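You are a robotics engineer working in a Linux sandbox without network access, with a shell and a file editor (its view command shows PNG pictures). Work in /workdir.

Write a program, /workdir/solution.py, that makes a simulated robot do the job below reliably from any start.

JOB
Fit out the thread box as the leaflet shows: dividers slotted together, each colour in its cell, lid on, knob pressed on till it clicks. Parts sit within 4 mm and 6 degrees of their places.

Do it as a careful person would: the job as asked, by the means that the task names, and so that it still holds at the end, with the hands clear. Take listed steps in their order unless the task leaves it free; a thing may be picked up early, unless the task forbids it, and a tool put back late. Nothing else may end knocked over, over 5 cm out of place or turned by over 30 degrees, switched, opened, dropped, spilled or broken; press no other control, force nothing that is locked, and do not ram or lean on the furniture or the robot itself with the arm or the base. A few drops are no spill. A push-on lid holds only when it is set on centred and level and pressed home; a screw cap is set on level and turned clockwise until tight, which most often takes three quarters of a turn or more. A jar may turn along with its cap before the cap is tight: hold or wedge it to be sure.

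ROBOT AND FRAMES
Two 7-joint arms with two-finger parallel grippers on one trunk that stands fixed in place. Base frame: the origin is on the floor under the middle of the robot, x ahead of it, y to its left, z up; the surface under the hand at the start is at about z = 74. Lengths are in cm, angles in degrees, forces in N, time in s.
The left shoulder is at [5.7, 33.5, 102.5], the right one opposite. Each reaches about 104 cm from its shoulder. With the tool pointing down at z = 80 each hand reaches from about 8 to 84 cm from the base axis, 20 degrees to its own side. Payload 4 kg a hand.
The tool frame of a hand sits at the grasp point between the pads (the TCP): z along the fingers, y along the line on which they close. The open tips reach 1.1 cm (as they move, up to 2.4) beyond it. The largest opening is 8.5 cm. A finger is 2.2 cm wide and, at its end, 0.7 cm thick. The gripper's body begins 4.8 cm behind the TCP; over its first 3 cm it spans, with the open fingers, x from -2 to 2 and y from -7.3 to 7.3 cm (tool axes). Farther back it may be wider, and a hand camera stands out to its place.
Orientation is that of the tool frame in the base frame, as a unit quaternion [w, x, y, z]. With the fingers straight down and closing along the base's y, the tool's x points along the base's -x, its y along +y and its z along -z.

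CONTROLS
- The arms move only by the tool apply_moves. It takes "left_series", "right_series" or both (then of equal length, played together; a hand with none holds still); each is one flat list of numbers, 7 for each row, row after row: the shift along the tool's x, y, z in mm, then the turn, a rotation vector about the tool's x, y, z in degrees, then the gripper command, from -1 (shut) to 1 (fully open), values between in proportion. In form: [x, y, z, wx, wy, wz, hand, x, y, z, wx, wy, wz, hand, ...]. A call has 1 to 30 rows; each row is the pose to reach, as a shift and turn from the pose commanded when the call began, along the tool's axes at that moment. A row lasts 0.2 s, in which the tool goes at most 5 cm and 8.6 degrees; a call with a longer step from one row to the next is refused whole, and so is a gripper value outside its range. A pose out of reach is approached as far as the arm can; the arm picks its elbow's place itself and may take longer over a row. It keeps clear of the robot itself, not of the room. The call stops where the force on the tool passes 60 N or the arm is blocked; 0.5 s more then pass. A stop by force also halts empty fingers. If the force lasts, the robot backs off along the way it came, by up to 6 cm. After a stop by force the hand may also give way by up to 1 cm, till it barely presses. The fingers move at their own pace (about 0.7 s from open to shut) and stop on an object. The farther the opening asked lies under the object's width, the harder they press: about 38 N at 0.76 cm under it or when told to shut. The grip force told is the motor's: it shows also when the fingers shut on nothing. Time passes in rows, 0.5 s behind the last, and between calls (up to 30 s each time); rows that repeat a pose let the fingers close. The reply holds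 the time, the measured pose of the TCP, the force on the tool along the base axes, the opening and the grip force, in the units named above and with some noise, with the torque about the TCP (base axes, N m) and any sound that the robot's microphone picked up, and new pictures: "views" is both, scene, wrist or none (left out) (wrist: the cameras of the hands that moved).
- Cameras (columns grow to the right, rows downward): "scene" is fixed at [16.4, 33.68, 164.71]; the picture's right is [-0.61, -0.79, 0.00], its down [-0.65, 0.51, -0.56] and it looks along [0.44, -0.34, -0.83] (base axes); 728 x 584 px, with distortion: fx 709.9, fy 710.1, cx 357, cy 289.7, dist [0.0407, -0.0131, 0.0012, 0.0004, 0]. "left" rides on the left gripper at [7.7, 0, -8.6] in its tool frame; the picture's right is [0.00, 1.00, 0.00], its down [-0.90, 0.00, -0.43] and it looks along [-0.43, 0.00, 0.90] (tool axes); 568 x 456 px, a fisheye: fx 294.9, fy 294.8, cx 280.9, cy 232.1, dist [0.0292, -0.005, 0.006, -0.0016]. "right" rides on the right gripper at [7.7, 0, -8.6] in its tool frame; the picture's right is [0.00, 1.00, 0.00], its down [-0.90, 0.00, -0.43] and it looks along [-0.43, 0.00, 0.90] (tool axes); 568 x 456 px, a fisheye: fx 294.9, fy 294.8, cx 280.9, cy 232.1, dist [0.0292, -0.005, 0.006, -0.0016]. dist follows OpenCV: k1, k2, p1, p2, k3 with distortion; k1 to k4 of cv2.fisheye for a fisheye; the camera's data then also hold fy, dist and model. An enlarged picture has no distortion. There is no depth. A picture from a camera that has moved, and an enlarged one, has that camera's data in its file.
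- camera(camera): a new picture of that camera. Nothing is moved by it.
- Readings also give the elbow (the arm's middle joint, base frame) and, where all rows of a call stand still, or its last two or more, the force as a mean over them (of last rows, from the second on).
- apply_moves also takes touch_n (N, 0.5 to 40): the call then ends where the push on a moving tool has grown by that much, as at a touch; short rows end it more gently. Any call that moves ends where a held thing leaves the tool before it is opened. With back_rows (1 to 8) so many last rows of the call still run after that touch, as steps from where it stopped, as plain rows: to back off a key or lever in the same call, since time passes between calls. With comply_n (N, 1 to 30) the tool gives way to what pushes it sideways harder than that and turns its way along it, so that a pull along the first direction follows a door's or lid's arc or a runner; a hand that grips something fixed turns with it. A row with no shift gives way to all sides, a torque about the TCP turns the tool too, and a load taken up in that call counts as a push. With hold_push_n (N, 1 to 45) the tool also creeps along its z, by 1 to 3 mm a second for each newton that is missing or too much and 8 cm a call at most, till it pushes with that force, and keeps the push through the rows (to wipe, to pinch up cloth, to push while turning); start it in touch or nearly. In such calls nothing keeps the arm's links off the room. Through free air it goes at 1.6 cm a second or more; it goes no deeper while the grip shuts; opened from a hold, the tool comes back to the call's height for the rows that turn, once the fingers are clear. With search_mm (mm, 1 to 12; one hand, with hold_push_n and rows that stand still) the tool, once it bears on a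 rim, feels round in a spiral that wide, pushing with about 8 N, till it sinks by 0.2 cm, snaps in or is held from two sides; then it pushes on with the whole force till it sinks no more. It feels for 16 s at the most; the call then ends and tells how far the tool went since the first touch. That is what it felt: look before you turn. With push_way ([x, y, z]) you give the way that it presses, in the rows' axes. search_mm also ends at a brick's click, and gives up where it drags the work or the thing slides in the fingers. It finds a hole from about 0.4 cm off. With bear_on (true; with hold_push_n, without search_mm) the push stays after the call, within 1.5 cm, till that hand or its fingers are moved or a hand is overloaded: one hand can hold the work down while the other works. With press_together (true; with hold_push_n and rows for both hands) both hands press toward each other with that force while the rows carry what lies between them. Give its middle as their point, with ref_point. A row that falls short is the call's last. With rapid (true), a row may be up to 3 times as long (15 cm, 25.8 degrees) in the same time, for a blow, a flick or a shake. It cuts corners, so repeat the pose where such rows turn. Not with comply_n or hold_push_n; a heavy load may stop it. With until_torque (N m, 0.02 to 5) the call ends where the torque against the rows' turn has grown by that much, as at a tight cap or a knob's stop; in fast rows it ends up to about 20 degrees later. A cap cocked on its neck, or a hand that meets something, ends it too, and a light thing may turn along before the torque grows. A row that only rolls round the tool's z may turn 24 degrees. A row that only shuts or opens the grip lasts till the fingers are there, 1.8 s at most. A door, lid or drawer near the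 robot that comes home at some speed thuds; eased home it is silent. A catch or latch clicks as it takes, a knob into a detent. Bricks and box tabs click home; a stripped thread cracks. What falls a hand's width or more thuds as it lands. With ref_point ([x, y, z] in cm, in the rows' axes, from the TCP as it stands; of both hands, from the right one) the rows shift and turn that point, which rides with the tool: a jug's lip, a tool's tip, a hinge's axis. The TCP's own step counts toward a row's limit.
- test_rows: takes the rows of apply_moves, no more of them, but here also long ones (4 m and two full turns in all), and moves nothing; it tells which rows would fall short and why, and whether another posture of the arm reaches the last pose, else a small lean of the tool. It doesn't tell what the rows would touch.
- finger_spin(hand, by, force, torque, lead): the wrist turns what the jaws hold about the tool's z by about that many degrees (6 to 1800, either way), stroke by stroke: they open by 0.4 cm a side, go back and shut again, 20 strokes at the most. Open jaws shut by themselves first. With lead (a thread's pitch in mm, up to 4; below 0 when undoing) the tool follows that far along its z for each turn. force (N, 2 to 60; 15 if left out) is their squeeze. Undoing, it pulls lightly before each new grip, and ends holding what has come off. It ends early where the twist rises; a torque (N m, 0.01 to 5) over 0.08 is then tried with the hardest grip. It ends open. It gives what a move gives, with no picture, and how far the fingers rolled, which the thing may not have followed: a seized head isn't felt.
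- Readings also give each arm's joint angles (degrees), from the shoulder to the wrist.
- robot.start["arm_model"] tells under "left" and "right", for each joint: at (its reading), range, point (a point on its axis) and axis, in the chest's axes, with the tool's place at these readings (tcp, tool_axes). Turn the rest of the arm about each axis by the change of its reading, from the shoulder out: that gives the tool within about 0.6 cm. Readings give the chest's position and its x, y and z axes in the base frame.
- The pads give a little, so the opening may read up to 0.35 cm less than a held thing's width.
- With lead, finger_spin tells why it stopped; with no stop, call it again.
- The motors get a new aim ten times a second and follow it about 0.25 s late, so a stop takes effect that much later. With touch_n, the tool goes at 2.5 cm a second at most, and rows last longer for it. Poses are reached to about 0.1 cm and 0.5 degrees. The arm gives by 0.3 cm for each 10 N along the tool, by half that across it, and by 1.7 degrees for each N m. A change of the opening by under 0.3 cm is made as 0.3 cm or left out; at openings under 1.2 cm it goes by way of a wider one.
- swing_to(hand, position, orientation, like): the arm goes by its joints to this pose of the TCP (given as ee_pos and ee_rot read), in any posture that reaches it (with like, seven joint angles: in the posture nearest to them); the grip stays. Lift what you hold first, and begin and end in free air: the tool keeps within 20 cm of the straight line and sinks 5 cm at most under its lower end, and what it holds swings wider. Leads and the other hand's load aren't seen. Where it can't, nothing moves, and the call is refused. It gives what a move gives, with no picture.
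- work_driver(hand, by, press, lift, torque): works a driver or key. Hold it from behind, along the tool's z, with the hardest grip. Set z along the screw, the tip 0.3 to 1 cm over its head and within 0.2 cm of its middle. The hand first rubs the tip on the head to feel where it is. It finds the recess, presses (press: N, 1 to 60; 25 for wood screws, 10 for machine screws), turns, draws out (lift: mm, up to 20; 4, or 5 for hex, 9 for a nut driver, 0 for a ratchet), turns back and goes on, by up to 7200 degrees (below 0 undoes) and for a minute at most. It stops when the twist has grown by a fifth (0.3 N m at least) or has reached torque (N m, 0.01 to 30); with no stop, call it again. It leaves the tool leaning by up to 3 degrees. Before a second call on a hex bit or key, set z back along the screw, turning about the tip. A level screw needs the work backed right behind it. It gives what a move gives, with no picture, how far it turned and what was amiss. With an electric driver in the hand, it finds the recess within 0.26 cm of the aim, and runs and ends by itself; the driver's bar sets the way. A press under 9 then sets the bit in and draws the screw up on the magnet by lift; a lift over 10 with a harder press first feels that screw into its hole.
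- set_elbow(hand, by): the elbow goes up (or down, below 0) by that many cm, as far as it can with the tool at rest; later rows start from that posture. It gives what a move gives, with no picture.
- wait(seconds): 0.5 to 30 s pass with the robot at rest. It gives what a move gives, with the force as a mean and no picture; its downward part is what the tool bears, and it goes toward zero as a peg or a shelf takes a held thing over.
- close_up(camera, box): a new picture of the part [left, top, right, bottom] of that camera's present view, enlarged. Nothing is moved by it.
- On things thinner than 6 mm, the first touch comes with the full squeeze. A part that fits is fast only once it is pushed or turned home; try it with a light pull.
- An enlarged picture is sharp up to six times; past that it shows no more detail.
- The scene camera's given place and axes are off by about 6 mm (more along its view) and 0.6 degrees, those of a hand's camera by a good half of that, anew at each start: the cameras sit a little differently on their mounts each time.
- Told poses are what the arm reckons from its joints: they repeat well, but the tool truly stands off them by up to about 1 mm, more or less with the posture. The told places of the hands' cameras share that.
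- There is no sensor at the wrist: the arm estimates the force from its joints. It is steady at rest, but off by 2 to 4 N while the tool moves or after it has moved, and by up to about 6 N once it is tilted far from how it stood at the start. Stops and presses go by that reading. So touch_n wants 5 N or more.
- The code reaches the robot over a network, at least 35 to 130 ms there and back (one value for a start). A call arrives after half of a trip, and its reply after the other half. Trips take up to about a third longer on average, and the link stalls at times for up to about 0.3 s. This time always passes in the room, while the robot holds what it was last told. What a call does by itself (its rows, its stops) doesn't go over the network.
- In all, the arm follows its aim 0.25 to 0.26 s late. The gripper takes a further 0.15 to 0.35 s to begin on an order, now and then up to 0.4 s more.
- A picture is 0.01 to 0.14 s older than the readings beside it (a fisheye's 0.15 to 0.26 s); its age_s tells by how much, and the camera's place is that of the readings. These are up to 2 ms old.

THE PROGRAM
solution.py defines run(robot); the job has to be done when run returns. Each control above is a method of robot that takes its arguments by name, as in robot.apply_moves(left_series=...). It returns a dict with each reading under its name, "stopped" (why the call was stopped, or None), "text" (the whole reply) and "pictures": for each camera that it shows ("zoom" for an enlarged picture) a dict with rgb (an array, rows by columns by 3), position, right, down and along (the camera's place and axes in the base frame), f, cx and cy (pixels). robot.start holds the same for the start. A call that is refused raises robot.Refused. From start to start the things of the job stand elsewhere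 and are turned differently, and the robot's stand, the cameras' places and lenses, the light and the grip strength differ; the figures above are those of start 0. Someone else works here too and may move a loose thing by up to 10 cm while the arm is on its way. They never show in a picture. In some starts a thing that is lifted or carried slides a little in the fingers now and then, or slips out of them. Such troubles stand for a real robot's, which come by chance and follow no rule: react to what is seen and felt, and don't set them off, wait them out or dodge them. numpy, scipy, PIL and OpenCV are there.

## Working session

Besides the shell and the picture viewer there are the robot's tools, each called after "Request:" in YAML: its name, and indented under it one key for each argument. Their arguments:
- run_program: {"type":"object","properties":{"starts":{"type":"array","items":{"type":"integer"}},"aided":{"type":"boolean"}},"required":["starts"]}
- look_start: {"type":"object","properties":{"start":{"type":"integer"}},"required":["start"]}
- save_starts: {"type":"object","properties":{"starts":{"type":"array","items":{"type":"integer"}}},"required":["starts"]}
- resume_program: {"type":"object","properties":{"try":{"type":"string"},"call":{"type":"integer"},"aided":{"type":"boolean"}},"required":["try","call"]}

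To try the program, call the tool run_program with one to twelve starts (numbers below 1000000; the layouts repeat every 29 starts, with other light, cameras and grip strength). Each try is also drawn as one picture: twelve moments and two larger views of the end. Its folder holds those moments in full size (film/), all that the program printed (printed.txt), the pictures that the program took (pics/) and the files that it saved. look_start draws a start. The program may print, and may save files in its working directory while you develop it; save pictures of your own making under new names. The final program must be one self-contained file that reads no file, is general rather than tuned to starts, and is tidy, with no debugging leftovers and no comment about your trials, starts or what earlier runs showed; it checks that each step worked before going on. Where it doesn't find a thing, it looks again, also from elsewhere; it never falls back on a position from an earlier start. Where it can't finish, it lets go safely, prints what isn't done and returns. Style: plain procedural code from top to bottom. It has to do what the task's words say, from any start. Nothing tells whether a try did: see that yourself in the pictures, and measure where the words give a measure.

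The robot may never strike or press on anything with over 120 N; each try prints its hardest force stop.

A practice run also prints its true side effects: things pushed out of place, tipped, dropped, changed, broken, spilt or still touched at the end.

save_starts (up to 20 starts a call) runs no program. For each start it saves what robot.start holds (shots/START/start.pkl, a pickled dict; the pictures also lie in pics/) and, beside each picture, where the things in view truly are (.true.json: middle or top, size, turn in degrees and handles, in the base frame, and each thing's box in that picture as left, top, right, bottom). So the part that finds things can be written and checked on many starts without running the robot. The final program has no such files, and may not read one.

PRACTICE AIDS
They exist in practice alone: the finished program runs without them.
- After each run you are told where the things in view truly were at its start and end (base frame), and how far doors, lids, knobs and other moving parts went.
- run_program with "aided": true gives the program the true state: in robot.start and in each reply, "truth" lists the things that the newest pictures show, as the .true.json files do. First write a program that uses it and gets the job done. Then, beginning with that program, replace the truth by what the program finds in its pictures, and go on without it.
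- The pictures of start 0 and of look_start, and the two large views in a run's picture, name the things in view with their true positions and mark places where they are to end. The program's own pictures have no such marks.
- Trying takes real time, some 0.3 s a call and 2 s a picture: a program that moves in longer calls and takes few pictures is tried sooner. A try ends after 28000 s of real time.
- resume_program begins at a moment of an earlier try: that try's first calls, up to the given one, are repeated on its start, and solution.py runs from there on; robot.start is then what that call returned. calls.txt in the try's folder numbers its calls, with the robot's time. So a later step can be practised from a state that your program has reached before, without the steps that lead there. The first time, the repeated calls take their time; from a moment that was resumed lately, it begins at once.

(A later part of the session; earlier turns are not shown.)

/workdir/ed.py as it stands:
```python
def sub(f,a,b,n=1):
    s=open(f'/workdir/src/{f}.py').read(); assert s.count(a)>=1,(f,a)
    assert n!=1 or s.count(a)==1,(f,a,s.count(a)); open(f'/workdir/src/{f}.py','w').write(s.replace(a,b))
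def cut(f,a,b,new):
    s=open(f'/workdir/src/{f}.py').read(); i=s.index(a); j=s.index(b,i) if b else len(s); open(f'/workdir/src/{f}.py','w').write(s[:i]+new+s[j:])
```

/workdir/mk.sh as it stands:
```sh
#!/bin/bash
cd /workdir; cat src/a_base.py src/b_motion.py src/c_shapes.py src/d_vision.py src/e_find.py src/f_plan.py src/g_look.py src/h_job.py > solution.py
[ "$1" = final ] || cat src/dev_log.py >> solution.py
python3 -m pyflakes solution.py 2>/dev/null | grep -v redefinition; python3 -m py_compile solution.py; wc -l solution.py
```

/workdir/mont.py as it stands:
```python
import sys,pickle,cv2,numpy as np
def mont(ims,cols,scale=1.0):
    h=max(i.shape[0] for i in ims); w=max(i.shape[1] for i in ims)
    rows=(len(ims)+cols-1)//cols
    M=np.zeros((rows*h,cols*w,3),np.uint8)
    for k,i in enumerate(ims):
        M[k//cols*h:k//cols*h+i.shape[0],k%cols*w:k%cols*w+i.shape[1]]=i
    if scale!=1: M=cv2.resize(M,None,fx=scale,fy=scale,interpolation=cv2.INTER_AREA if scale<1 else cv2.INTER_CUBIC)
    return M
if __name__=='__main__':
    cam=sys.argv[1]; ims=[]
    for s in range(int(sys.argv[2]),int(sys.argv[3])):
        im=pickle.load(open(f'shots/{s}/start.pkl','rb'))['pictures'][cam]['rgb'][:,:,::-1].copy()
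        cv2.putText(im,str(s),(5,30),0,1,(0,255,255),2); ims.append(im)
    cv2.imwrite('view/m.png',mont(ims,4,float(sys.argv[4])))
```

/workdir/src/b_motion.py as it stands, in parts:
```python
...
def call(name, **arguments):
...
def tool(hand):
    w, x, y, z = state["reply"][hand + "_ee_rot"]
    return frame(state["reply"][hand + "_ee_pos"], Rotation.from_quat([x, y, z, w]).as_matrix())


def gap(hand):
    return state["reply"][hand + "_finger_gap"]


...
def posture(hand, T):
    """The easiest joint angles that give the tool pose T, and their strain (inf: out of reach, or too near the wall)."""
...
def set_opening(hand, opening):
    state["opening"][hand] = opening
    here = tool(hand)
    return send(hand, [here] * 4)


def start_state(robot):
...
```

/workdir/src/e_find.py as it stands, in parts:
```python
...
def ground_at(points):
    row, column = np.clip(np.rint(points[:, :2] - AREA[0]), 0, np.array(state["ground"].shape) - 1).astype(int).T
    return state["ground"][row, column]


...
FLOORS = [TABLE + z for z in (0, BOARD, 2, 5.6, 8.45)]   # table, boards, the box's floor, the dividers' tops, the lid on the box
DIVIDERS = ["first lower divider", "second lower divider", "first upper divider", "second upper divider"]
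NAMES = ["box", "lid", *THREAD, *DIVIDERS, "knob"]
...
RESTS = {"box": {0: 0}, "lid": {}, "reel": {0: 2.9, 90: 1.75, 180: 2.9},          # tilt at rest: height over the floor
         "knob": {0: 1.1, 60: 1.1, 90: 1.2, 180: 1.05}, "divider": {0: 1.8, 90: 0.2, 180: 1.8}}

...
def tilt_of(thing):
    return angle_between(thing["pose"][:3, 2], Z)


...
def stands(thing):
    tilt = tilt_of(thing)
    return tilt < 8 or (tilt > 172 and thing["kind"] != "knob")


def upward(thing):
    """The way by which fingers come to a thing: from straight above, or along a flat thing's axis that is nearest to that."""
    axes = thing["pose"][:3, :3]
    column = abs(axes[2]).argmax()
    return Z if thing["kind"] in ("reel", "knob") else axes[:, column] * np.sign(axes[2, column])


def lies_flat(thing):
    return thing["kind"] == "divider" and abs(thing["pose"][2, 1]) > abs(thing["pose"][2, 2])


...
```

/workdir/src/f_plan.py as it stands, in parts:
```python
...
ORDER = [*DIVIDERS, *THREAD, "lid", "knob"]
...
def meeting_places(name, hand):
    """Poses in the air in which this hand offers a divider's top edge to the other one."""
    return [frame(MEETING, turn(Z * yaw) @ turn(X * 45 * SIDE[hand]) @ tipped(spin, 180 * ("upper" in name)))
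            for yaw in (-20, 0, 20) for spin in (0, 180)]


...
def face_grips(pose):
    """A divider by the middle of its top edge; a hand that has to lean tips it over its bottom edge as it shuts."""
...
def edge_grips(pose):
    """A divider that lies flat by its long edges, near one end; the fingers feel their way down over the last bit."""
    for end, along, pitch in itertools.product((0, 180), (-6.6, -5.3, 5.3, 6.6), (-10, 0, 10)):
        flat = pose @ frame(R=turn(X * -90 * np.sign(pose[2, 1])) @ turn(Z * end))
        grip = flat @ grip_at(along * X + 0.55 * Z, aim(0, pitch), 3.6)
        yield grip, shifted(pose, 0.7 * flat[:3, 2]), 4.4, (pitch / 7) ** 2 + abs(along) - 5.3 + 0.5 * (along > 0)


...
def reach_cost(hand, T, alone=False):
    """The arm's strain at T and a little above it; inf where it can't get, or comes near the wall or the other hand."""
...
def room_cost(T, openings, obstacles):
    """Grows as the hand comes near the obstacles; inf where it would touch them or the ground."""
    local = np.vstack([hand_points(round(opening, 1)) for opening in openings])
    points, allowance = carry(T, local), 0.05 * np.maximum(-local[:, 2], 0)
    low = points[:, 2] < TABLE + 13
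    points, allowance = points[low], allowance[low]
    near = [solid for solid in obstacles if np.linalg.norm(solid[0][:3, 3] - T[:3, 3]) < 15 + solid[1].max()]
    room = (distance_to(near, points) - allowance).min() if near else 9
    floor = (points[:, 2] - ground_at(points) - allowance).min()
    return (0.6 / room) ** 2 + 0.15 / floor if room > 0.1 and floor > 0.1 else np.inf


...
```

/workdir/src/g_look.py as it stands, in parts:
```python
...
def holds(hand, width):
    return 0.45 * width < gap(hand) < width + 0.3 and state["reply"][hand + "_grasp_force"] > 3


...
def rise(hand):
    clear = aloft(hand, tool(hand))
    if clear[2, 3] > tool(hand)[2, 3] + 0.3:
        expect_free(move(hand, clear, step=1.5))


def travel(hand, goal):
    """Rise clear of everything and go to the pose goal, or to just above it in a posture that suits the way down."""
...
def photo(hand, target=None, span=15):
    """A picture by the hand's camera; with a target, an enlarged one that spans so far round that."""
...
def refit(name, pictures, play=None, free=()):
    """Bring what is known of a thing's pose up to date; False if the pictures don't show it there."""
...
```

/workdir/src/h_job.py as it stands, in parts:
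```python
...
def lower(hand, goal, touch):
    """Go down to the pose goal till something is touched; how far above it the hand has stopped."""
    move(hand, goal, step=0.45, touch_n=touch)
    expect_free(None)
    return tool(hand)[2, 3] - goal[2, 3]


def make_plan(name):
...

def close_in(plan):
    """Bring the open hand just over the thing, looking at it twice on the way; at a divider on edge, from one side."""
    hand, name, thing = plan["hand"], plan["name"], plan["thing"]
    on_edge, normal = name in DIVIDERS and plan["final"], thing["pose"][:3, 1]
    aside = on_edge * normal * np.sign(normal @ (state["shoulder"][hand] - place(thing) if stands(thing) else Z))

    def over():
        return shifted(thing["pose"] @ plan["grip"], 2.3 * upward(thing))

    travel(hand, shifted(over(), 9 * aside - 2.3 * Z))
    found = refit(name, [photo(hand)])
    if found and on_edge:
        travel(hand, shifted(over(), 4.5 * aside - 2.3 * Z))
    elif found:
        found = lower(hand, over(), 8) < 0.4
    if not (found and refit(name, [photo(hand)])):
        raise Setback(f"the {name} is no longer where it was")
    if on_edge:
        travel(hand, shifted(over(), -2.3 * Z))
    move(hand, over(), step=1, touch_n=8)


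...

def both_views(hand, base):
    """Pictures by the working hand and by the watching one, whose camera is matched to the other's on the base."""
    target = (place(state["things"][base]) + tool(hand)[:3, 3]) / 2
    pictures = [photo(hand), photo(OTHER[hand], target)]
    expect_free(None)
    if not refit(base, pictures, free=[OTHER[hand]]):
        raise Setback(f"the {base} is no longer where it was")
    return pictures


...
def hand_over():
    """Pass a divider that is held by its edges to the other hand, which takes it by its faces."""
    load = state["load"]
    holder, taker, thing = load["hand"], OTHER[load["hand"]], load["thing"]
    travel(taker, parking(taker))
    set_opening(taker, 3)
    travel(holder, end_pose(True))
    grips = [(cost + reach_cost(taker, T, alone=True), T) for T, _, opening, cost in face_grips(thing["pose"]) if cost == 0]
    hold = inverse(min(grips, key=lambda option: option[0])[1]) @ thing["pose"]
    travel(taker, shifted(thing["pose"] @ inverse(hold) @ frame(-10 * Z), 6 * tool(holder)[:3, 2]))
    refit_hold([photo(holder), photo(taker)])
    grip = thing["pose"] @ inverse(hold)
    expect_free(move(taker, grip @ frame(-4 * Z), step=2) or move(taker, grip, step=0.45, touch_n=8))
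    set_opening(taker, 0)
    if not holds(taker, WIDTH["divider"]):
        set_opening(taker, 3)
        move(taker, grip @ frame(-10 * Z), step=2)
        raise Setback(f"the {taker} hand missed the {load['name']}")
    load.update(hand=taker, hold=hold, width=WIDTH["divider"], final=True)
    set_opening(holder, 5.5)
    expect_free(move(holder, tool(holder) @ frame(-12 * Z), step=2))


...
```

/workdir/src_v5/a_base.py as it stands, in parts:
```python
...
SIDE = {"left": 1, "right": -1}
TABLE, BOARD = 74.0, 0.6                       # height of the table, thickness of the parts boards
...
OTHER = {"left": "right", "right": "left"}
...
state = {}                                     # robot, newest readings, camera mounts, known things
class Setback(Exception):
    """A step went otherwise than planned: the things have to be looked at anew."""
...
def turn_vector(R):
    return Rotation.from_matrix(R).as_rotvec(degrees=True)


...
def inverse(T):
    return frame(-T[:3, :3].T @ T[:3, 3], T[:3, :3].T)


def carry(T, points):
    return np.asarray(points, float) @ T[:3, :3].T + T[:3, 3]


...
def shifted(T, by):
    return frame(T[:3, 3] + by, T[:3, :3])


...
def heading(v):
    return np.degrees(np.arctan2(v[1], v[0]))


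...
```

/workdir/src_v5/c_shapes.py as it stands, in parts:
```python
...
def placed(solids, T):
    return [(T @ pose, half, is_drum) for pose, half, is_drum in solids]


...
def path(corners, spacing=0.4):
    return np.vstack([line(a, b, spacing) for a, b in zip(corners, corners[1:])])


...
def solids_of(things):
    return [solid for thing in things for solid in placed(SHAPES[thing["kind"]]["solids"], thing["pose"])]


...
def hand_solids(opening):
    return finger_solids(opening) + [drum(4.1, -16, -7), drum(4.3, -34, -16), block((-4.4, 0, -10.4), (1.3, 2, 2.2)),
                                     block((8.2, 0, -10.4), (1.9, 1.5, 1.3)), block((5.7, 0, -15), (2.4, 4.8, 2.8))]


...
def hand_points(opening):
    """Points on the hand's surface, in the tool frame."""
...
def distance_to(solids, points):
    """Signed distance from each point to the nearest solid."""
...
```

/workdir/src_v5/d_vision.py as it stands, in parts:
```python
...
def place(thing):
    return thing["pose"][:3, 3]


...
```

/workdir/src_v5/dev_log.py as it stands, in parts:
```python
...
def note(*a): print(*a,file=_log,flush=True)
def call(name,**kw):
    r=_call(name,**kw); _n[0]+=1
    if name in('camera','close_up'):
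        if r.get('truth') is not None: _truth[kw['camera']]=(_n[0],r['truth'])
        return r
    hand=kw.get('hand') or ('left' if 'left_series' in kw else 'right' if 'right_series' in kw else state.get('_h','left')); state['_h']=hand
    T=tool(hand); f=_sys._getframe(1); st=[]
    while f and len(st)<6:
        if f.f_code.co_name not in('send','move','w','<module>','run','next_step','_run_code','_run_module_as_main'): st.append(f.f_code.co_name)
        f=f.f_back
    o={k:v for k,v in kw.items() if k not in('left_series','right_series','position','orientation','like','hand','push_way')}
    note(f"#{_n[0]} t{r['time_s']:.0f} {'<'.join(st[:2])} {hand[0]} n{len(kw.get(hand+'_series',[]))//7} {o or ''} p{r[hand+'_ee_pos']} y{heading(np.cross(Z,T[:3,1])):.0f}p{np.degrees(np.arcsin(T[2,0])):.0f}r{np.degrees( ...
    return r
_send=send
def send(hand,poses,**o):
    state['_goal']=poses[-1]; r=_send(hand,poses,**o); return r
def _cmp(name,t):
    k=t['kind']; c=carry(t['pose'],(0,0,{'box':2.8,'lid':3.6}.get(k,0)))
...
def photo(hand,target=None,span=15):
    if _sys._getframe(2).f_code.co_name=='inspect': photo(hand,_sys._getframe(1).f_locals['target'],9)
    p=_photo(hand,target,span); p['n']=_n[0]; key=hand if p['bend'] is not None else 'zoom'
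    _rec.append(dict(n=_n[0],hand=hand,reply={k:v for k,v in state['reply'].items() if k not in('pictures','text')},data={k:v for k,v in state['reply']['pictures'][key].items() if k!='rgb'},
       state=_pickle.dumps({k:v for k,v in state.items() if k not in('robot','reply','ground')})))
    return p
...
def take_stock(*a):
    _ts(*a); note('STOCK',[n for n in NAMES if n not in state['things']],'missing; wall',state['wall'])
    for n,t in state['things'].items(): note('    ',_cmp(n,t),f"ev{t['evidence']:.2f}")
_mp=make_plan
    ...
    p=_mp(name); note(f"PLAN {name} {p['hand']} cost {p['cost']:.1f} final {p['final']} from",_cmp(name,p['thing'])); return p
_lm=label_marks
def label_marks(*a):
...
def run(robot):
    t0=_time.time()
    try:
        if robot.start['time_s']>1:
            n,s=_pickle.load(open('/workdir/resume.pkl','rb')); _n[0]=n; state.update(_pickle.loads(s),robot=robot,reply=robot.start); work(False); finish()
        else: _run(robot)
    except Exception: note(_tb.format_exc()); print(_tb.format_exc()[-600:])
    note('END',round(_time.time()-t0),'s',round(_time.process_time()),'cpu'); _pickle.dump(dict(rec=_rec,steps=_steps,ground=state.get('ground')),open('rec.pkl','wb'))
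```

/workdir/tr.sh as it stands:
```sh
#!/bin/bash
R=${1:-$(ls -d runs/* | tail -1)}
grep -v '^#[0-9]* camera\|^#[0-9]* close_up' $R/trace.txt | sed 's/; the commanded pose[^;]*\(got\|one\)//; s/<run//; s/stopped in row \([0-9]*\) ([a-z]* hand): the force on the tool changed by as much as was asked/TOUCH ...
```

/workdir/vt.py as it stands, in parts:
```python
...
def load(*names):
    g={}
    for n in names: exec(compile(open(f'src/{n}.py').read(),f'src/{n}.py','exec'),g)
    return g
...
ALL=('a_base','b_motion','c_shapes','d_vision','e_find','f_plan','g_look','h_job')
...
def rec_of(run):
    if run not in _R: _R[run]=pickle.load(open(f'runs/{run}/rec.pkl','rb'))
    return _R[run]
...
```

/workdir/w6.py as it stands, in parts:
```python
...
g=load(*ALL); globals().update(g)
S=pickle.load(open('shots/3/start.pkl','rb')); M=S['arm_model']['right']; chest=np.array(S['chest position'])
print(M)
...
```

```bash
cd /workdir; cat > /tmp/e.py <<'E'
import sys; sys.path.insert(0,'/workdir')
from ed import *
cut('h_job','def close_in','def both_views','''def grip_pose(plan, above=0.0):
    return shifted(plan["thing"]["pose"] @ plan["grip"], above * upward(plan["thing"]))


def close_in(plan):
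    """Bring the open hand over the thing, looking at it twice on the way; at a divider on edge, from one side."""
    hand, name, thing = plan["hand"], plan["name"], plan["thing"]
    on_edge, normal = name in DIVIDERS and plan["final"], thing["pose"][:3, 1]
    aside = on_edge * normal * np.sign(normal @ (state["shoulder"][hand] - place(thing) if stands(thing) else Z))
    travel(hand, shifted(grip_pose(plan), 9 * aside))
    found = refit(name, [photo(hand)])
    if found and on_edge:
        travel(hand, shifted(grip_pose(plan), 4.5 * aside))
    elif found:
        found = lower(hand, grip_pose(plan, 2.4), 8) < 0.4
    if not (found and refit(name, [photo(hand)])):
        raise Setback(f"the {name} is no longer where it was")
    if on_edge:
        travel(hand, shifted(grip_pose(plan, 2.2), -2.2 * Z))


def take(name):
    if name == "knob" or not stands(state["things"][name]):
        inspect(name)
    plan = make_plan(name)
    hand, by_edges = plan["hand"], lies_flat(plan["thing"])
    rise(hand)
    set_opening(hand, plan["opening"])
    close_in(plan)
    sink = 0.9 if by_edges else 0.25 * (name == "lid")
    if lower(hand, grip_pose(plan, 2.2), 8) > 0.4 or lower(hand, grip_pose(plan, -sink), 8) > (0.55 if sink else 0.25):
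        state["shunned"].append(grip_pose(plan))
        raise Setback(f"the fingers met something at the {name}")
    set_opening(hand, plan["width"] - 0.22 if by_edges else 0)      # card is held only lightly by its edges
    if not holds(hand, plan["width"]):
        set_opening(hand, plan["opening"])
        raise Setback(f"the fingers missed the {name}")
    state["load"] = dict(plan, origin=plan["thing"]["pose"])
    rise(hand)


''')
sub('h_job','for T, _, opening, cost in face_grips','for T, _, _, cost in face_grips')
sub('dev_log','''def send(hand,poses,**o):
    state['_goal']=poses[-1]; r=_send(hand,poses,**o); return r
''','''_cfg=eval(open('/workdir/inject.txt').read()); _drop={}
def send(hand,poses,**o):
    state['_goal']=poses[-1]; L=state['load']
    if L and L['hand']==hand and L['name'] in _drop and not o:
        k=_drop[L['name']]; _drop[L['name']]-=len(poses)
        if k<len(poses):
            del _drop[L['name']]; poses=(poses+[poses[-1]]*4)[:min(k+4,30)]; S=inverse(tool(hand)); rows=[]
            for i,T in enumerate(poses):
                s=S@T; rows+=[*(10*s[:3,3]),*turn_vector(s[:3,:3]),(gap(hand)+.9)/4.25-1 if i>=k else state['opening'][hand]/4.25-1]
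            note('INJECT',L['name']); call('apply_moves',**{hand+'_series':[float(v) for v in rows]}); return _send(hand,[tool(hand)]*4)
    return _send(hand,poses,**o)
_nd=not_done
def not_done(): return [n for n in _nd() if n in _cfg.get('only',ORDER)]
MOST_SETBACKS=_cfg.get('setbacks',MOST_SETBACKS)
''')
sub('dev_log','''    if _sys._getframe(2).f_code.co_name=='inspect': photo(hand,_sys._getframe(1).f_locals['target'],9)
''','')
sub('dev_log','''    t0=_time.time()
''','''    t0=_time.time(); rng=np.random.default_rng(int(abs(sum(robot.start['left_ee_pos']))*1000)+_cfg.get('seed',0))
    _drop.update({n:int(rng.integers(*_cfg['rows'])) for n in _cfg.get('drop',[]) if rng.random()<_cfg.get('p',1)})
''')
sub('dev_log',''' g{gap(hand)} q''',''' g{gap(hand)}/{r[hand+'_grasp_force']:.0f} q''')
sub('dev_log','''_lm=label_marks''','''_in=inspect
def inspect(name):
    n0=_n[0]
    try: _in(name)
    finally: t=state['things'].get(name); note(f'INSPECT {n0}',*([_cmp(name,t),f"ev{t['evidence']:.2f}"] if t else [name,'none']))
_lm=label_marks''')
sub('dev_log','''    for n,t in state['things'].items(): note(''','''    for n,t in state['things'].items(): (_n[0]<60 or not stands(t)) and note(''')
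E
python3 /tmp/e.py; echo "dict(drop=DIVIDERS,rows=(3,14),only=DIVIDERS,setbacks=10,p=.6)" > inject.txt; ./mk.sh
cat > w8.py <<'E'
from vt import *
g=load(*ALL); globals().update(g); np.set_printoptions(precision=1,suppress=True,linewidth=200)
class R: start=pickle.load(open('shots/3/start.pkl','rb'))
start_state(R); state['wall']=-50.5
for h in SIDE:
  for P in meeting_places('first lower divider',h):
    for T,pose,_,c in edge_grips(P):
        pass
    if abs(P[2,1])<.1: continue
    E=[(round(c+reach_cost(h,T,True),1),T) for T,_,_,c in edge_grips(P) if c<.6]
    F=[(round(reach_cost(OTHER[h],T,True),1),T) for T,_,_,c in face_grips(P) if c==0]
    t=min(F,key=lambda f:f[0])[1]
    print(h,round(heading(P[:3,0])),[e[0] for e in E],[f[0] for f in F],[round(distance_to(placed(hand_solids(3),t),carry(e[1],hand_points(5.5))).min(),1) for e in E],posture(OTHER[h],t)[0],posture(h,min(E,key=lambda f:f[0])[1])[0])
E
python3 w8.py
```

```text
1787 solution.py
left -20 [np.float64(0.0), np.float64(0.5), np.float64(1.3), np.float64(1.2)] [np.float64(0.4), np.float64(2.2)] [np.float64(2.4), np.float64(2.4), np.float64(2.4), np.float64(2.4)] [ 14.6  26.1 -10.8 119.1 -86.5  26.5  34.9] [  2.1  34.1  -8.6 101.9 -45.3  63.   38.6]
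left 160 [np.float64(1.3), np.float64(1.2), np.float64(0.0), np.float64(0.5)] [np.float64(2.2), np.float64(0.4)] [np.float64(2.4), np.float64(2.4), np.float64(2.4), np.float64(2.4)] [ 14.6  26.1 -10.8 119.1 -86.5  26.5  34.9] [  2.1  34.1  -8.6 101.9 -45.3  63.   38.6]
left 0 [np.float64(0.0), np.float64(0.5), np.float64(1.5), np.float64(1.5)] [np.float64(0.0), np.float64(1.6)] [np.float64(2.4), np.float64(2.4), np.float64(2.4), np.float64(2.4)] [ 10.7  32.6  -9.  105.6 -60.4  44.5  28.3] [  2.3  26.5 -10.7 117.8 -62.2  45.5  37.8]
left 180 [np.float64(1.5), np.float64(1.5), np.float64(0.0), np.float64(0.5)] [np.float64(1.6), np.float64(0.0)] [np.float64(2.4), np.float64(2.4), np.float64(2.4), np.float64(2.4)] [ 10.7  32.6  -9.  105.6 -60.4  44.5  28.3] [  2.3  26.5 -10.7 117.8 -62.2  45.5  37.8]
left 20 [np.float64(0.7), np.float64(0.5), np.float64(1.8), np.float64(2.2)] [np.float64(0.0), np.float64(1.3)] [np.float64(2.4), np.float64(2.4), np.float64(2.4), np.float64(2.4)] [ 11.3  40.7  -7.5  88.5 -46.1  63.2  29.1] [  1.8  28.3 -10.1 114.1 -71.7  35.2  30.5]
left -160 [np.float64(1.8), np.float64(2.2), np.float64(0.7), np.float64(0.5)] [np.float64(1.3), np.float64(0.0)] [np.float64(2.4), np.float64(2.4), np.float64(2.4), np.float64(2.4)] [ 11.3  40.7  -7.5  88.5 -46.1  63.2  29.1] [  1.8  28.3 -10.1 114.1 -71.7  35.2  30.5]
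right -20 [np.float64(1.0), np.float64(0.5), np.float64(2.3), np.float64(2.7)] [np.float64(0.0), np.float64(0.9)] [np.float64(2.4), np.float64(2.4), np.float64(2.4), np.float64(2.4)] [  4.6  39.4  -7.7  91.2 -44.   66.1  33.7] [ 10.5  29.4  -9.8 111.7 -75.1  30.4  26.9]
right 160 [np.float64(2.3), np.float64(2.7), np.float64(1.0), np.float64(0.5)] [np.float64(0.9), np.float64(0.0)] [np.float64(2.4), np.float64(2.4), np.float64(2.4), np.float64(2.4)] [  4.6  39.4  -7.7  91.2 -44.   66.1  33.7] [ 10.5  29.4  -9.8 111.7 -75.1  30.4  26.9]
right 0 [np.float64(0.0), np.float64(0.5), np.float64(1.9), np.float64(1.8)] [np.float64(0.0), np.float64(1.2)] [np.float64(2.4), np.float64(2.4), np.float64(2.4), np.float64(2.4)] [  2.7  31.4  -9.2 108.  -57.7  48.6  32.6] [ 11.4  27.7 -10.3 115.2 -66.2  41.1  33.7]
right 180 [np.float64(1.9), np.float64(1.8), np.float64(0.0), np.float64(0.5)] [np.float64(1.2), np.float64(0.0)] [np.float64(2.4), np.float64(2.4), np.float64(2.4), np.float64(2.4)] [  2.7  31.4  -9.2 108.  -57.7  48.6  32.6] [ 11.4  27.7 -10.3 115.2 -66.2  41.1  33.7]
right 20 [np.float64(0.0), np.float64(0.5), np.float64(1.7), np.float64(1.4)] [np.float64(0.2), np.float64(1.7)] [np.float64(2.4), np.float64(2.4), np.float64(2.4), np.float64(2.4)] [ -3.3  25.6 -22.3 122.2 -78.8  26.7  36. ] [  9.5  35.2  -8.4  99.7 -48.2  59.7  34.1]
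right -160 [np.float64(1.7), np.float64(1.4), np.float64(0.0), np.float64(0.5)] [np.float64(1.7), np.float64(0.2)] [np.float64(2.4), np.float64(2.4), np.float64(2.4), np.float64(2.4)] [ -3.3  25.6 -22.3 122.2 -78.8  26.7  36. ] [  9.5  35.2  -8.4  99.7 -48.2  59.7  34.1]
```

Request:
run_program:
  starts: [149,150,153,157,160,162]
  aided: true

```text
start 149: the program ran to its end; ended at 1174 s after 469 calls; force stops 0; side effects: none; picture: runs/021_start149/film.png
truly, at the start (base frame, cm): thread box middle [64.1, 10.6, 76.8], turned -10.0 degrees; slotted divider middle [64.9, 38.2, 76.4], turned -90.0 degrees; slotted divider middle [68.7, 38.2, 76.4], turned -90.0 degrees; slotted divider middle [72.5, 38.2, 76.4], turned -90.0 degrees; slotted divider middle [76.3, 38.2, 76.4], turned -90.0 degrees; red reel middle [42.5, 40.9, 75.7], turned -91.0 degrees; orange reel middle [58.3, 48.2, 77.5], turned -90.0 degrees; yellow reel middle [52.8, 41.8, 77.5], turned 179.0 degrees; green reel middle [51.3, -14.8, 77.5], turned -90.0 degrees; blue reel middle [48.3, 28.0, 77.5], turned 83.0 degrees; purple reel middle [51.3, -7.8, 77.5], turned -90.0 degrees; pink reel middle [59.0, 39.4, 77.5], turned 77.0 degrees; white reel middle [50.8, 34.9, 77.5], turned -90.0 degrees; black reel middle [54.8, 27.5, 77.5], turned -40.0 degrees; window lid middle [65.8, -13.2, 78.2], turned 8.0 degrees; lid knob middle [56.5, -26.2, 75.7], turned 19.0 degrees
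truly, at the end (base frame, cm): thread box middle [63.5, 10.5, 76.8], turned -10.0 degrees; slotted divider middle [64.0, 13.1, 77.8], turned -10.0 degrees; slotted divider middle [63.1, 7.8, 77.8], turned -10.0 degrees; slotted divider middle [66.2, 10.0, 77.8], turned -100.0 degrees; slotted divider middle [76.1, 38.3, 76.4], turned -90.0 degrees; red reel middle [42.5, 40.9, 75.7], turned -91.0 degrees; orange reel middle [58.4, 48.2, 77.5], turned -90.0 degrees; yellow reel middle [52.9, 41.8, 77.5], turned 179.0 degrees; green reel middle [51.3, -14.8, 77.5], turned -90.0 degrees; blue reel middle [48.4, 28.0, 77.5], turned 83.0 degrees; purple reel middle [51.3, -7.8, 77.5], turned -90.0 degrees; pink reel middle [59.1, 39.4, 77.5], turned 77.0 degrees; white reel middle [50.9, 34.9, 77.5], turned -90.0 degrees; black reel middle [54.9, 27.5, 77.5], turned -40.0 degrees; window lid middle [65.8, -13.2, 78.2], turned 8.0 degrees; lid knob middle [56.5, -26.2, 75.7], turned 19.0 degrees
Setback: the first lower divider slipped out of the fingers.
Setback: the second lower divider slipped out of the fingers.
Setback: the first upper divider slipped out of the fingers.
Setback: the second upper divider slipped out of the fingers.
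Setback: no hand can get at the second upper divider.
Setback: no hand can get at the second upper divider.
Setback: no hand can get at the second upper divider.
Setback: no hand can get at the second upper divider.
Setback: no hand can get at the second upper divider.
Setback: no hand can get at the second upper divider.
Setback: no hand can get at the second upper divider.
Not done: second upper divider.

start 150: the program ran to its end; ended at 489 s after 202 calls; force stops 0; side effects: none; picture: runs/021_start150/film.png
truly, at the start (base frame, cm): thread box middle [64.2, -1.6, 76.8], turned -92.0 degrees; slotted divider middle [64.9, 28.2, 76.4], turned -90.0 degrees; slotted divider middle [68.7, 28.2, 76.4], turned -90.0 degrees; slotted divider middle [72.5, 28.2, 76.4], turned -90.0 degrees; slotted divider middle [76.3, 28.2, 76.4], turned -90.0 degrees; red reel middle [51.6, 31.3, 77.5], turned 86.0 degrees; orange reel middle [56.6, 38.6, 77.5], turned 65.0 degrees; yellow reel middle [42.9, 38.6, 75.7], turned 85.0 degrees; green reel middle [51.1, -47.0, 75.7], turned -1.0 degrees; blue reel middle [53.4, 15.9, 77.5], turned -140.0 degrees; purple reel middle [54.8, -28.3, 77.5], turned 98.0 degrees; pink reel middle [54.2, 25.3, 77.5], turned -159.0 degrees; white reel middle [47.8, 23.6, 77.5], turned -13.0 degrees; black reel middle [58.3, 31.5, 77.5], turned -90.0 degrees; window lid middle [72.3, -33.4, 78.2], turned 79.0 degrees; lid knob middle [50.0, -26.9, 75.7], turned -117.0 degrees
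truly, at the end (base frame, cm): thread box middle [63.9, -1.0, 76.8], turned -92.0 degrees; slotted divider middle [66.6, -1.1, 77.8], turned -92.0 degrees; slotted divider middle [61.2, -1.0, 77.8], turned -92.0 degrees; slotted divider middle [63.9, -3.7, 77.8], turned -1.0 degrees; slotted divider middle [69.6, 15.7, 75.1], turned -57.0 degrees; red reel middle [51.8, 31.4, 77.5], turned 86.0 degrees; orange reel middle [56.8, 38.7, 77.5], turned 65.0 degrees; yellow reel middle [42.9, 38.6, 75.7], turned 85.0 degrees; green reel middle [51.1, -47.0, 75.7], turned -1.0 degrees; blue reel middle [53.5, 16.0, 77.5], turned -140.0 degrees; purple reel middle [54.8, -28.3, 77.5], turned 98.0 degrees; pink reel middle [54.3, 25.4, 77.5], turned -160.0 degrees; white reel middle [47.9, 23.7, 77.5], turned -13.0 degrees; black reel middle [58.5, 31.6, 77.5], turned -90.0 degrees; window lid middle [72.3, -33.4, 78.2], turned 79.0 degrees; lid knob middle [50.0, -26.9, 75.7], turned -117.0 degrees
Setback: the first upper divider slipped out of the fingers.
Setback: the second upper divider slipped out of the fingers.
in cost
    known[key] += room_cost(T, (width, opening), obstacles)
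                  ~~~~~~~~~^^^^^^^^^^^^^^^^^^^^^^^^^^^^^^^^
  File "solution.py", line 1074, in room_cost
    room = (distance_to(near, points) - allowance).min() if near else 9
           ~~~~~~~~~~~~~~~~~~~~~~~~~~~~~~~~~~~~~~~~~~~^^
    return umr_minimum(a, axis, None, out, keepdims, initial, where)
ValueError: zero-size array to reduction operation minimum which has no identity

start 153: the program ran to its end; ended at 658 s after 259 calls; force stops 0; side effects: none; picture: runs/021_start153/film.png
truly, at the start (base frame, cm): thread box middle [70.0, 0.7, 76.8], turned -85.0 degrees; slotted divider middle [69.9, 28.2, 76.4], turned -90.0 degrees; slotted divider middle [73.7, 28.2, 76.4], turned -90.0 degrees; slotted divider middle [77.5, 28.2, 76.4], turned -90.0 degrees; slotted divider middle [81.3, 28.2, 76.4], turned -90.0 degrees; red reel middle [56.1, 28.1, 77.5], turned 164.0 degrees; orange reel middle [55.6, 16.0, 77.5], turned 7.0 degrees; yellow reel middle [53.8, 38.3, 77.5], turned 152.0 degrees; green reel middle [46.9, -42.8, 76.9], turned -2.0 degrees; blue reel middle [63.3, 18.2, 77.5], turned -90.0 degrees; purple reel middle [57.6, -29.1, 77.5], turned -177.0 degrees; pink reel middle [64.8, 24.8, 77.5], turned 145.0 degrees; white reel middle [55.8, 22.3, 77.5], turned -21.0 degrees; black reel middle [63.3, 31.6, 77.5], turned -90.0 degrees; window lid middle [74.1, -35.9, 78.2], turned 115.0 degrees; lid knob middle [56.2, -40.2, 75.7], turned -65.0 degrees
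truly, at the end (base frame, cm): 
Setback: the first lower divider slipped out of the fingers.
Setback: the second lower divider slipped out of the fingers.
Setback: the first upper divider slipped out of the fingers.
The thread box is fitted out.

start 157: the program ran to its end; ended at 260 s after 90 calls; force stops 0; side effects: none; picture: runs/021_start157/film.png
truly, at the start (base frame, cm): thread box middle [64.7, -7.5, 76.8], turned -91.0 degrees; slotted divider middle [69.9, 23.2, 76.4], turned -90.0 degrees; slotted divider middle [73.7, 23.2, 76.4], turned -90.0 degrees; slotted divider middle [77.5, 23.2, 76.4], turned -90.0 degrees; slotted divider middle [81.3, 23.2, 76.4], turned -90.0 degrees; red reel middle [54.4, 27.8, 77.5], turned -8.0 degrees; orange reel middle [63.3, 33.2, 77.5], turned -90.0 degrees; yellow reel middle [55.0, 33.9, 77.5], turned 138.0 degrees; green reel middle [59.7, -34.6, 77.5], turned 175.0 degrees; blue reel middle [64.9, 17.9, 77.5], turned -112.0 degrees; purple reel middle [54.3, -23.7, 77.5], turned 165.0 degrees; pink reel middle [64.2, 6.0, 76.9], turned 20.0 degrees; white reel middle [52.9, 12.3, 77.5], turned 75.0 degrees; black reel middle [55.3, 21.6, 77.5], turned 106.0 degrees; window lid middle [73.1, -34.1, 78.2], turned -90.0 degrees; lid knob middle [49.0, -49.6, 75.1], turned 161.0 degrees
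truly, at the end (base frame, cm): thread box middle [64.7, -7.5, 76.8], turned -91.0 degrees; slotted divider middle [71.4, 17.1, 75.9], turned -90.0 degrees; slotted divider middle [73.7, 23.2, 76.4], turned -90.0 degrees; slotted divider middle [77.5, 23.2, 76.4], turned -90.0 degrees; slotted divider middle [81.3, 23.2, 76.4], turned -90.0 degrees; red reel middle [54.4, 27.8, 77.5], turned -8.0 degrees; orange reel middle [63.3, 33.2, 77.5], turned -90.0 degrees; yellow reel middle [55.0, 33.9, 77.5], turned 138.0 degrees; green reel middle [59.7, -34.6, 77.5], turned 175.0 degrees; blue reel middle [64.9, 17.9, 77.5], turned -112.0 degrees; purple reel middle [54.3, -23.7, 77.5], turned 165.0 degrees; pink reel middle [64.2, 6.0, 76.9], turned 20.0 degrees; white reel middle [52.9, 12.3, 77.5], turned 75.0 degrees; black reel middle [55.3, 21.6, 77.5], turned 106.0 degrees; window lid middle [73.1, -34.1, 78.2], turned -90.0 degrees; lid knob middle [49.0, -49.6, 75.1], turned 161.0 degrees
Setback: the first lower divider slipped out of the fingers.
in cost
    known[key] += room_cost(T, (width, opening), obstacles)
                  ~~~~~~~~~^^^^^^^^^^^^^^^^^^^^^^^^^^^^^^^^
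  File "solution.py", line 1074, in room_cost
    room = (distance_to(near, points) - allowance).min() if near else 9
           ~~~~~~~~~~~~~~~~~~~~~~~~~~~~~~~~~~~~~~~~~~~^^
    return umr_minimum(a, axis, None, out, keepdims, initial, where)
ValueError: zero-size array to reduction operation minimum which has no identity

start 160: the program ran to its end; ended at 1297 s after 488 calls; force stops 0; side effects: none; picture: runs/021_start160/film.png
truly, at the start (base frame, cm): thread box middle [64.7, -0.2, 76.8], turned -8.0 degrees; slotted divider middle [64.9, 28.2, 76.4], turned -90.0 degrees; slotted divider middle [68.7, 28.2, 76.4], turned -90.0 degrees; slotted divider middle [72.5, 28.2, 76.4], turned -90.0 degrees; slotted divider middle [76.3, 28.2, 76.4], turned -90.0 degrees; red reel middle [47.9, 30.9, 77.5], turned 72.0 degrees; orange reel middle [59.5, 17.4, 77.5], turned 4.0 degrees; yellow reel middle [59.6, 39.6, 77.5], turned -34.0 degrees; green reel middle [50.3, -28.4, 77.5], turned 132.0 degrees; blue reel middle [53.2, 15.0, 77.5], turned 58.0 degrees; purple reel middle [53.2, -19.8, 77.5], turned 38.0 degrees; pink reel middle [58.3, 24.9, 77.5], turned -90.0 degrees; white reel middle [50.8, 24.9, 77.5], turned -90.0 degrees; black reel middle [58.3, 31.6, 77.5], turned -90.0 degrees; window lid middle [73.7, -33.5, 78.2], turned -76.0 degrees; lid knob middle [49.8, -37.1, 75.7], turned 96.0 degrees
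truly, at the end (base frame, cm): thread box middle [64.4, -0.2, 76.8], turned -7.0 degrees; slotted divider middle [64.7, 2.4, 77.8], turned -8.0 degrees; slotted divider middle [66.2, 23.1, 75.7], turned -87.0 degrees; slotted divider middle [72.5, 28.2, 76.4], turned -90.0 degrees; slotted divider middle [76.3, 28.2, 76.4], turned -90.0 degrees; red reel middle [47.9, 30.9, 77.5], turned 72.0 degrees; orange reel middle [59.5, 17.4, 77.5], turned 4.0 degrees; yellow reel middle [59.6, 39.6, 77.5], turned -34.0 degrees; green reel middle [50.3, -28.4, 77.5], turned 132.0 degrees; blue reel middle [53.2, 15.0, 77.5], turned 58.0 degrees; purple reel middle [53.2, -19.8, 77.5], turned 38.0 degrees; pink reel middle [58.3, 24.9, 77.5], turned -90.0 degrees; white reel middle [50.8, 24.9, 77.5], turned -90.0 degrees; black reel middle [58.3, 31.6, 77.5], turned -90.0 degrees; window lid middle [73.7, -33.5, 78.2], turned -76.0 degrees; lid knob middle [49.8, -37.1, 75.7], turned 96.0 degrees
Setback: the first lower divider slipped out of the fingers.
Setback: the second lower divider slipped out of the fingers.
Setback: no hand can get at the second lower divider.
Setback: no hand can get at the second lower divider.
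Setback: no hand can get at the second lower divider.
Setback: no hand can get at the second lower divider.
Setback: no hand can get at the second lower divider.
Setback: no hand can get at the second lower divider.
Setback: no hand can get at the second lower divider.
Setback: no hand can get at the second lower divider.
Setback: no hand can get at the second lower divider.
Not done: second lower divider, first upper divider, second upper divider.

start 162: the program ran to its end; ended at 244 s after 86 calls; force stops 0; side effects: none; picture: runs/021_start162/film.png
truly, at the start (base frame, cm): thread box middle [68.2, 8.0, 76.8], turned -176.0 degrees; slotted divider middle [73.9, 35.8, 76.4], turned -92.0 degrees; slotted divider middle [77.7, 35.7, 76.4], turned -92.0 degrees; slotted divider middle [81.5, 35.5, 76.4], turned -92.0 degrees; slotted divider middle [85.3, 35.4, 76.4], turned -92.0 degrees; red reel middle [57.0, 39.3, 77.5], turned -57.0 degrees; orange reel middle [67.6, 46.0, 77.5], turned -92.0 degrees; yellow reel middle [61.1, 48.1, 77.5], turned 93.0 degrees; green reel middle [61.4, -25.0, 77.5], turned 173.0 degrees; blue reel middle [64.2, 32.3, 77.5], turned -109.0 degrees; purple reel middle [65.6, -17.9, 77.5], turned -76.0 degrees; pink reel middle [60.7, 25.5, 77.5], turned -74.0 degrees; white reel middle [58.0, 33.1, 77.5], turned -122.0 degrees; black reel middle [67.4, 39.4, 77.5], turned -92.0 degrees; window lid middle [80.9, -23.1, 78.2], turned -15.0 degrees; lid knob middle [55.9, -31.6, 75.1], turned -33.0 degrees
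truly, at the end (base frame, cm): thread box middle [68.2, 8.0, 76.8], turned -176.0 degrees; slotted divider middle [75.4, 33.5, 75.9], turned -94.0 degrees; slotted divider middle [78.0, 35.7, 76.4], turned -92.0 degrees; slotted divider middle [81.5, 35.5, 76.4], turned -92.0 degrees; slotted divider middle [85.3, 35.4, 76.4], turned -92.0 degrees; red reel middle [57.0, 39.3, 77.5], turned -57.0 degrees; orange reel middle [67.6, 46.0, 77.5], turned -92.0 degrees; yellow reel middle [61.1, 48.1, 77.5], turned 93.0 degrees; green reel middle [61.4, -25.0, 77.5], turned 173.0 degrees; blue reel middle [64.2, 32.3, 77.5], turned -109.0 degrees; purple reel middle [65.6, -17.9, 77.5], turned -76.0 degrees; pink reel middle [60.7, 25.5, 77.5], turned -74.0 degrees; white reel middle [58.0, 33.1, 77.5], turned -122.0 degrees; black reel middle [67.4, 39.4, 77.5], turned -92.0 degrees; window lid middle [80.9, -23.1, 78.2], turned -15.0 degrees; lid knob middle [55.9, -31.6, 75.1], turned -33.0 degrees
Setback: the first lower divider slipped out of the fingers.
in cost
    known[key] += room_cost(T, (width, opening), obstacles)
                  ~~~~~~~~~^^^^^^^^^^^^^^^^^^^^^^^^^^^^^^^^
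  File "solution.py", line 1074, in room_cost
    room = (distance_to(near, points) - allowance).min() if near else 9
           ~~~~~~~~~~~~~~~~~~~~~~~~~~~~~~~~~~~~~~~~~~~^^
    return umr_minimum(a, axis, None, out, keepdims, initial, where)
ValueError: zero-size array to reduction operation minimum which has no identity
```

```bash
cd /workdir; for r in runs/021_start*; do echo == $r; grep -A200 INJECT $r/trace.txt >/dev/null; grep -E '^(INJECT|INSPECT|STOCK|PLAN|SETBACK|     [a-z])' $r/trace.txt | sed -n '/INJECT/,$p' | grep -v 'slipped\|^     green\|^     red\|^     yellow\|^     pink' | sed 's/ divider//; s/; wall.*//' | cut -c1-170 | awk '!s[$0]++' | head -24; done
```

```text
== runs/021_start149
INJECT first lower
STOCK [] missing
PLAN first lower left cost 1.2 final True from first lower divider [64.99 38.27 76.4 ] y90.2 t0.0 | err[0.09 0.07 0.  ] y-90.0 t0 OLD
PLAN second lower left cost 0.7 final True from second lower divider [68.78 38.26 76.4 ] y90.2 t0.0 | err[-0.02  0.06 -0.  ] y-90.0 t0
INJECT second lower
PLAN second lower left cost 0.7 final True from second lower divider [68.85 38.34 76.4 ] y90.2 t0.0 | err[ 0.05  0.04 -0.  ] y-90.0 t0 OLD
PLAN first upper left cost 0.6 final True from first upper divider [72.75 38.29 76.4 ] y-89.9 t180.0 | err[ 0.15  0.09 -0.  ] y-90.0 t180
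INJECT first upper
PLAN first upper left cost 0.6 final True from first upper divider [72.65 38.28 76.39] y-89.8 t180.0 | err[ 0.05  0.08 -0.01] y-90.0 t180 OLD
PLAN second upper left cost 0.6 final True from second upper divider [76.5  38.32 76.4 ] y-90.0 t180.0 | err[ 0.1   0.02 -0.  ] y-90.0 t180
INJECT second upper
SETBACK no hand can get at the second upper
== runs/021_start150
INJECT first upper
STOCK [] missing
PLAN first upper left cost 0.9 final True from first upper divider [72.85 28.33 76.4 ] y-90.3 t180.0 | err[0.15 0.13 0.  ] y-90.0 t180 OLD
PLAN second upper left cost 0.9 final True from second upper divider [76.69 28.18 76.4 ] y-90.2 t180.0 | err[ 0.19  0.08 -0.  ] y-90.0 t180
INJECT second upper
     second upper [72.58 11.31 74.77] y123.2 t90.0 | err[ 2.98 -4.39 -0.33] y-57.0 t90 ev0.31
INSPECT 191 second upper [69.74 15.78 75.2 ] y122.7 t90.7 | err[0.14 0.08 0.1 ] y-57.0 t90 ev0.53
== runs/021_start153
INJECT first lower
STOCK [] missing
PLAN first lower left cost 1.3 final True from first lower divider [69.91 28.36 76.4 ] y90.1 t0.0 | err[0.11 0.06 0.  ] y-90.0 t0 OLD
PLAN second lower left cost 0.6 final True from second lower divider [73.79 28.32 76.4 ] y90.1 t0.0 | err[ 0.09  0.12 -0.  ] y-90.0 t0
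INJECT second lower
PLAN second lower left cost 0.6 final True from second lower divider [73.82 28.21 76.4 ] y90.3 t0.0 | err[0.12 0.11 0.  ] y-90.0 t0 OLD
PLAN first upper left cost 1.6 final True from first upper divider [77.62 28.33 76.4 ] y-89.9 t180.0 | err[ 0.12  0.13 -0.  ] y-90.0 t180
INJECT first upper
PLAN first upper left cost 1.6 final True from first upper divider [77.68 28.63 76.41] y-90.0 t180.0 | err[0.08 0.13 0.01] y-90.0 t180 OLD
PLAN second upper left cost 2.2 final True from second upper divider [81.47 28.36 76.4 ] y-90.0 t180.0 | err[ 0.07  0.16 -0.  ] y-90.0 t180
== runs/021_start157
INJECT first lower
STOCK [] missing
     first lower [71.4  17.18 76.17] y90.4 t90.0 | err[-0.    0.08  0.27] y-90.0 t90 ev0.56
INSPECT 74 first lower [71.39 17.12 76.14] y90.4 t90.0 | err[-0.01  0.02  0.24] y-90.0 t90 ev0.51
== runs/021_start160
INJECT first lower
STOCK [] missing
PLAN first lower left cost 1.2 final True from first lower divider [64.88 19.66 76.41] y117.4 t0.0 | err[-0.02 -0.04  0.01] y-62.0 t0 OLD
PLAN second lower left cost 0.7 final True from second lower divider [68.66 28.17 76.4 ] y90.0 t0.0 | err[-0.04 -0.03 -0.  ] y-90.0 t0
INJECT second lower
     second lower [66.11 23.07 75.65] y92.5 t66.6 | err[-0.09 -0.03 -0.05] y-87.0 t66 ev0.51
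INSPECT 145 second lower [66.15 23.05 75.7 ] y92.5 t66.5 | err[-0.05 -0.05  0.  ] y-87.0 t66 ev0.50
SETBACK no hand can get at the second lower
     second lower [66.12 23.09 75.63] y92.6 t66.4 | err[-0.08 -0.01 -0.07] y-87.0 t66 ev0.50
INSPECT 185 second lower [66.15 23.05 75.68] y92.6 t66.6 | err[-0.05 -0.05 -0.02] y-87.0 t66 ev0.50
     second lower [66.1  23.07 75.71] y92.6 t66.9 | err[-0.1  -0.03  0.01] y-87.0 t66 ev0.50
INSPECT 225 second lower [66.15 23.03 75.7 ] y92.5 t66.7 | err[-0.05 -0.07  0.  ] y-87.0 t66 ev0.50
     second lower [66.11 23.07 75.66] y92.5 t66.8 | err[-0.09 -0.03 -0.04] y-87.0 t66 ev0.50
INSPECT 269 second lower [66.17 23.07 75.71] y92.5 t66.6 | err[-0.03 -0.03  0.01] y-87.0 t66 ev0.50
     second lower [66.15 23.07 75.67] y92.6 t66.6 | err[-0.05 -0.03 -0.03] y-87.0 t66 ev0.50
INSPECT 309 second lower [66.15 23.07 75.72] y92.5 t66.6 | err[-0.05 -0.03  0.02] y-87.0 t66 ev0.50
     second lower [66.08 23.07 75.7 ] y92.4 t66.7 | err[-0.12 -0.03  0.  ] y-87.0 t66 ev0.50
INSPECT 349 second lower [66.18 23.07 75.76] y92.5 t66.5 | err[-0.02 -0.03  0.06] y-87.0 t66 ev0.53
     second lower [66.11 23.09 75.68] y92.4 t66.6 | err[-0.09 -0.01 -0.02] y-87.0 t66 ev0.53
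INSPECT 391 second lower [66.14 23.05 75.73] y92.5 t66.5 | err[-0.06 -0.05  0.03] y-87.0 t66 ev0.48
     second lower [66.13 23.1  75.61] y92.4 t66.6 | err[-0.07 -0.   -0.09] y-87.0 t66 ev0.48
INSPECT 432 second lower [66.15 23.03 75.73] y92.5 t66.4 | err[-0.05 -0.07  0.03] y-87.0 t66 ev0.51
     second lower [66.12 23.06 75.66] y92.5 t66.7 | err[-0.08 -0.04 -0.04] y-87.0 t66 ev0.51
INSPECT 472 second lower [66.16 23.07 75.74] y92.5 t66.5 | err[-0.04 -0.03  0.04] y-87.0 t66 ev0.53
== runs/021_start162
INJECT first lower
STOCK [] missing
     first lower [75.36 33.52 76.17] y86.2 t90.0 | err[-0.04  0.02  0.27] y-94.0 t90 ev0.52
INSPECT 76 first lower [75.52 33.54 75.82] y86.4 t89.2 | err[ 0.12  0.04 -0.08] y-94.0 t90 ev0.55
```

```bash
cd /workdir; export OMP_NUM_THREADS=1; cat > /tmp/e.py <<'E'
import sys; sys.path.insert(0,'/workdir')
from ed import *
sub('f_plan','''    low = points[:, 2] < TABLE + 13
''','''    low = points[:, 2] < max(TABLE + 13, T[2, 3])
''')
sub('e_find','"divider": {0: 1.8, 90: 0.2, 180: 1.8}','"divider": {0: 1.8, 180: 1.8}')
E
python3 /tmp/e.py; cat > w9.py <<'E'
from vt import *
g=load(*ALL); globals().update(g); np.set_printoptions(precision=2,suppress=True,linewidth=200)
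class Rb: start=pickle.load(open('shots/3/start.pkl','rb'))
def restore(run,n):
    R=rec_of(run); r=[r for r in R['rec'] if r['n']>=n][0]; state.update(pickle.loads(r['state']),reply=r['reply'],ground=R['ground'],robot=Rb)
restore('021_start149',400); t=state['things']['second upper divider']; print(t['pose'])
for n,u in state['things'].items(): print(n,place(u),round(tilt_of(u)),end='; ')
restore('021_start160',160); t=state['things']['second lower divider']; print(t['pose'])
for T,p,o,c in edge_grips(t['pose']):
    if c>1.5: continue
    P=carry(T,hand_points(4.4)); print(T[:3,3],round(reach_cost('left',T,True),1),{n:round(distance_to(solids_of([u]),P).min(),2) for n,u in state['things'].items() if distance_to(solids_of([u]),P).min()<1.2},(P[:,2]-ground_at(P)).min())
E
python3 w9.py; ./tr.sh runs/021_start149 | sed -n '/INJECT second upper/,$p' | head -8 | cut -c1-250
```

```text
[[-0.99 -0.14 -0.   65.62]
 [-0.14  0.99 -0.   -7.54]
 [ 0.   -0.   -1.   76.4 ]
 [ 0.    0.    0.    1.  ]]
box [63.54 10.5  74.  ] 0; lid [ 65.83 -13.14  74.71] 0; orange [58.39 48.25 77.5 ] 0; yellow [52.87 41.85 77.5 ] 0; green [ 51.31 -14.73  77.5 ] 0; blue [48.39 28.04 77.5 ] 0; purple [51.31 -7.73 77.5 ] 0; pink [59.09 39.46 77.5 ] 0; white [50.86 34.93 77.5 ] 0; black [54.91 27.55 77.5 ] 0; red [42.53 40.91 75.75] 90; knob [ 56.51 -26.12  75.7 ] 0; first lower divider [64.06 13.08 77.8 ] 0; second lower divider [63.01  7.89 77.8 ] 0; first upper divider [66.26 10.1  77.8 ] 180; second upper divider [65.62 -7.54 76.4 ] 180; [[-0.04 -0.4  -0.92 66.15]
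 [ 1.    0.   -0.05 23.05]
 [ 0.02 -0.92  0.4  75.7 ]
 [ 0.    0.    0.    1.  ]]
[67.56 16.45 78.17] inf {'second lower divider': np.float64(0.6)} 0.3925009659378702
[67.51 17.75 78.2 ] inf {'first upper divider': np.float64(0.87), 'second lower divider': np.float64(0.6)} 0.41832671805335053
[67.05 28.34 78.41] inf {'first upper divider': np.float64(0.09), 'second lower divider': np.float64(0.6)} 0.6289059276103615
[67.   29.64 78.43] inf {'first upper divider': np.float64(0.09), 'second lower divider': np.float64(0.6)} 0.654731679725856
[67.05 28.34 78.41] inf {'first upper divider': np.float64(0.09), 'second lower divider': np.float64(0.6)} 0.6289059276103615
[67.51 17.75 78.2 ] inf {'first upper divider': np.float64(0.87), 'second lower divider': np.float64(0.6)} 0.41832671805335053
INJECT second upper divider
#245 t604 rise<take l n10  p[76.17, 38.31, 87.04] y-90p-0r-4 F[-1.2, 0.3, -1.8] g1.29/0 q[-15, 67, -44, 35, 41, 83, 81] e44 d[-0.2  0.  -0. ][-0.1 -0.1 -0. ]  
#246 t605 rise<take l n4  p[76.16, 38.31, 87.04] y-90p-0r-4 F[-1.3, 0.4, -1.8] g0.0/29 q[-15, 67, -44, 35, 41, 83, 81] e44 d[-0.3  0.  -0. ][-0.1 -0.1 -0. ]  
SETBACK the second upper divider slipped out of the fingers
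#247 t609 travel<park l n17  p[43.96, 31.13, 101.95] y-0p0r0 F[0.4, 0.9, -1.7] g0.0/29 q[-28, 15, -39, 98, 10, 71, -13] e39 d[-0.4  1.3 -0.5][-0.1 -0.1  0. ]  
#248 t615 travel<park r n26  p[44.0, -30.98, 101.92] y0p0r-0 F[1.0, 0.2, -0.9] g8.5/0 q[-13, 13, -19, 98, 4, 70, -7] e-36 d[ 0.   0.2 -0.8][ 0.2 -0.2  0. ]  
#249 t617 set_opening<open_wide l n4  p[44.0, 31.12, 101.94] y-0p0r0 F[0.7, 0.9, -1.0] g8.46/0 q[-28, 15, -39, 98, 10, 71, -13] e39 d[0.  0.1 0. ][0. 0. 0.]  
#250 t621 travel<survey l n15  p[55.65, 23.58, 95.33] y-80p-0r0 F[-1.5, 0.8, 0.1] g8.46/0 q[-18, 41, -53, 81, 33, 74, 43] e42 d[-0.1 -0.  -0.7][-0.   0.2  0.1]  
```

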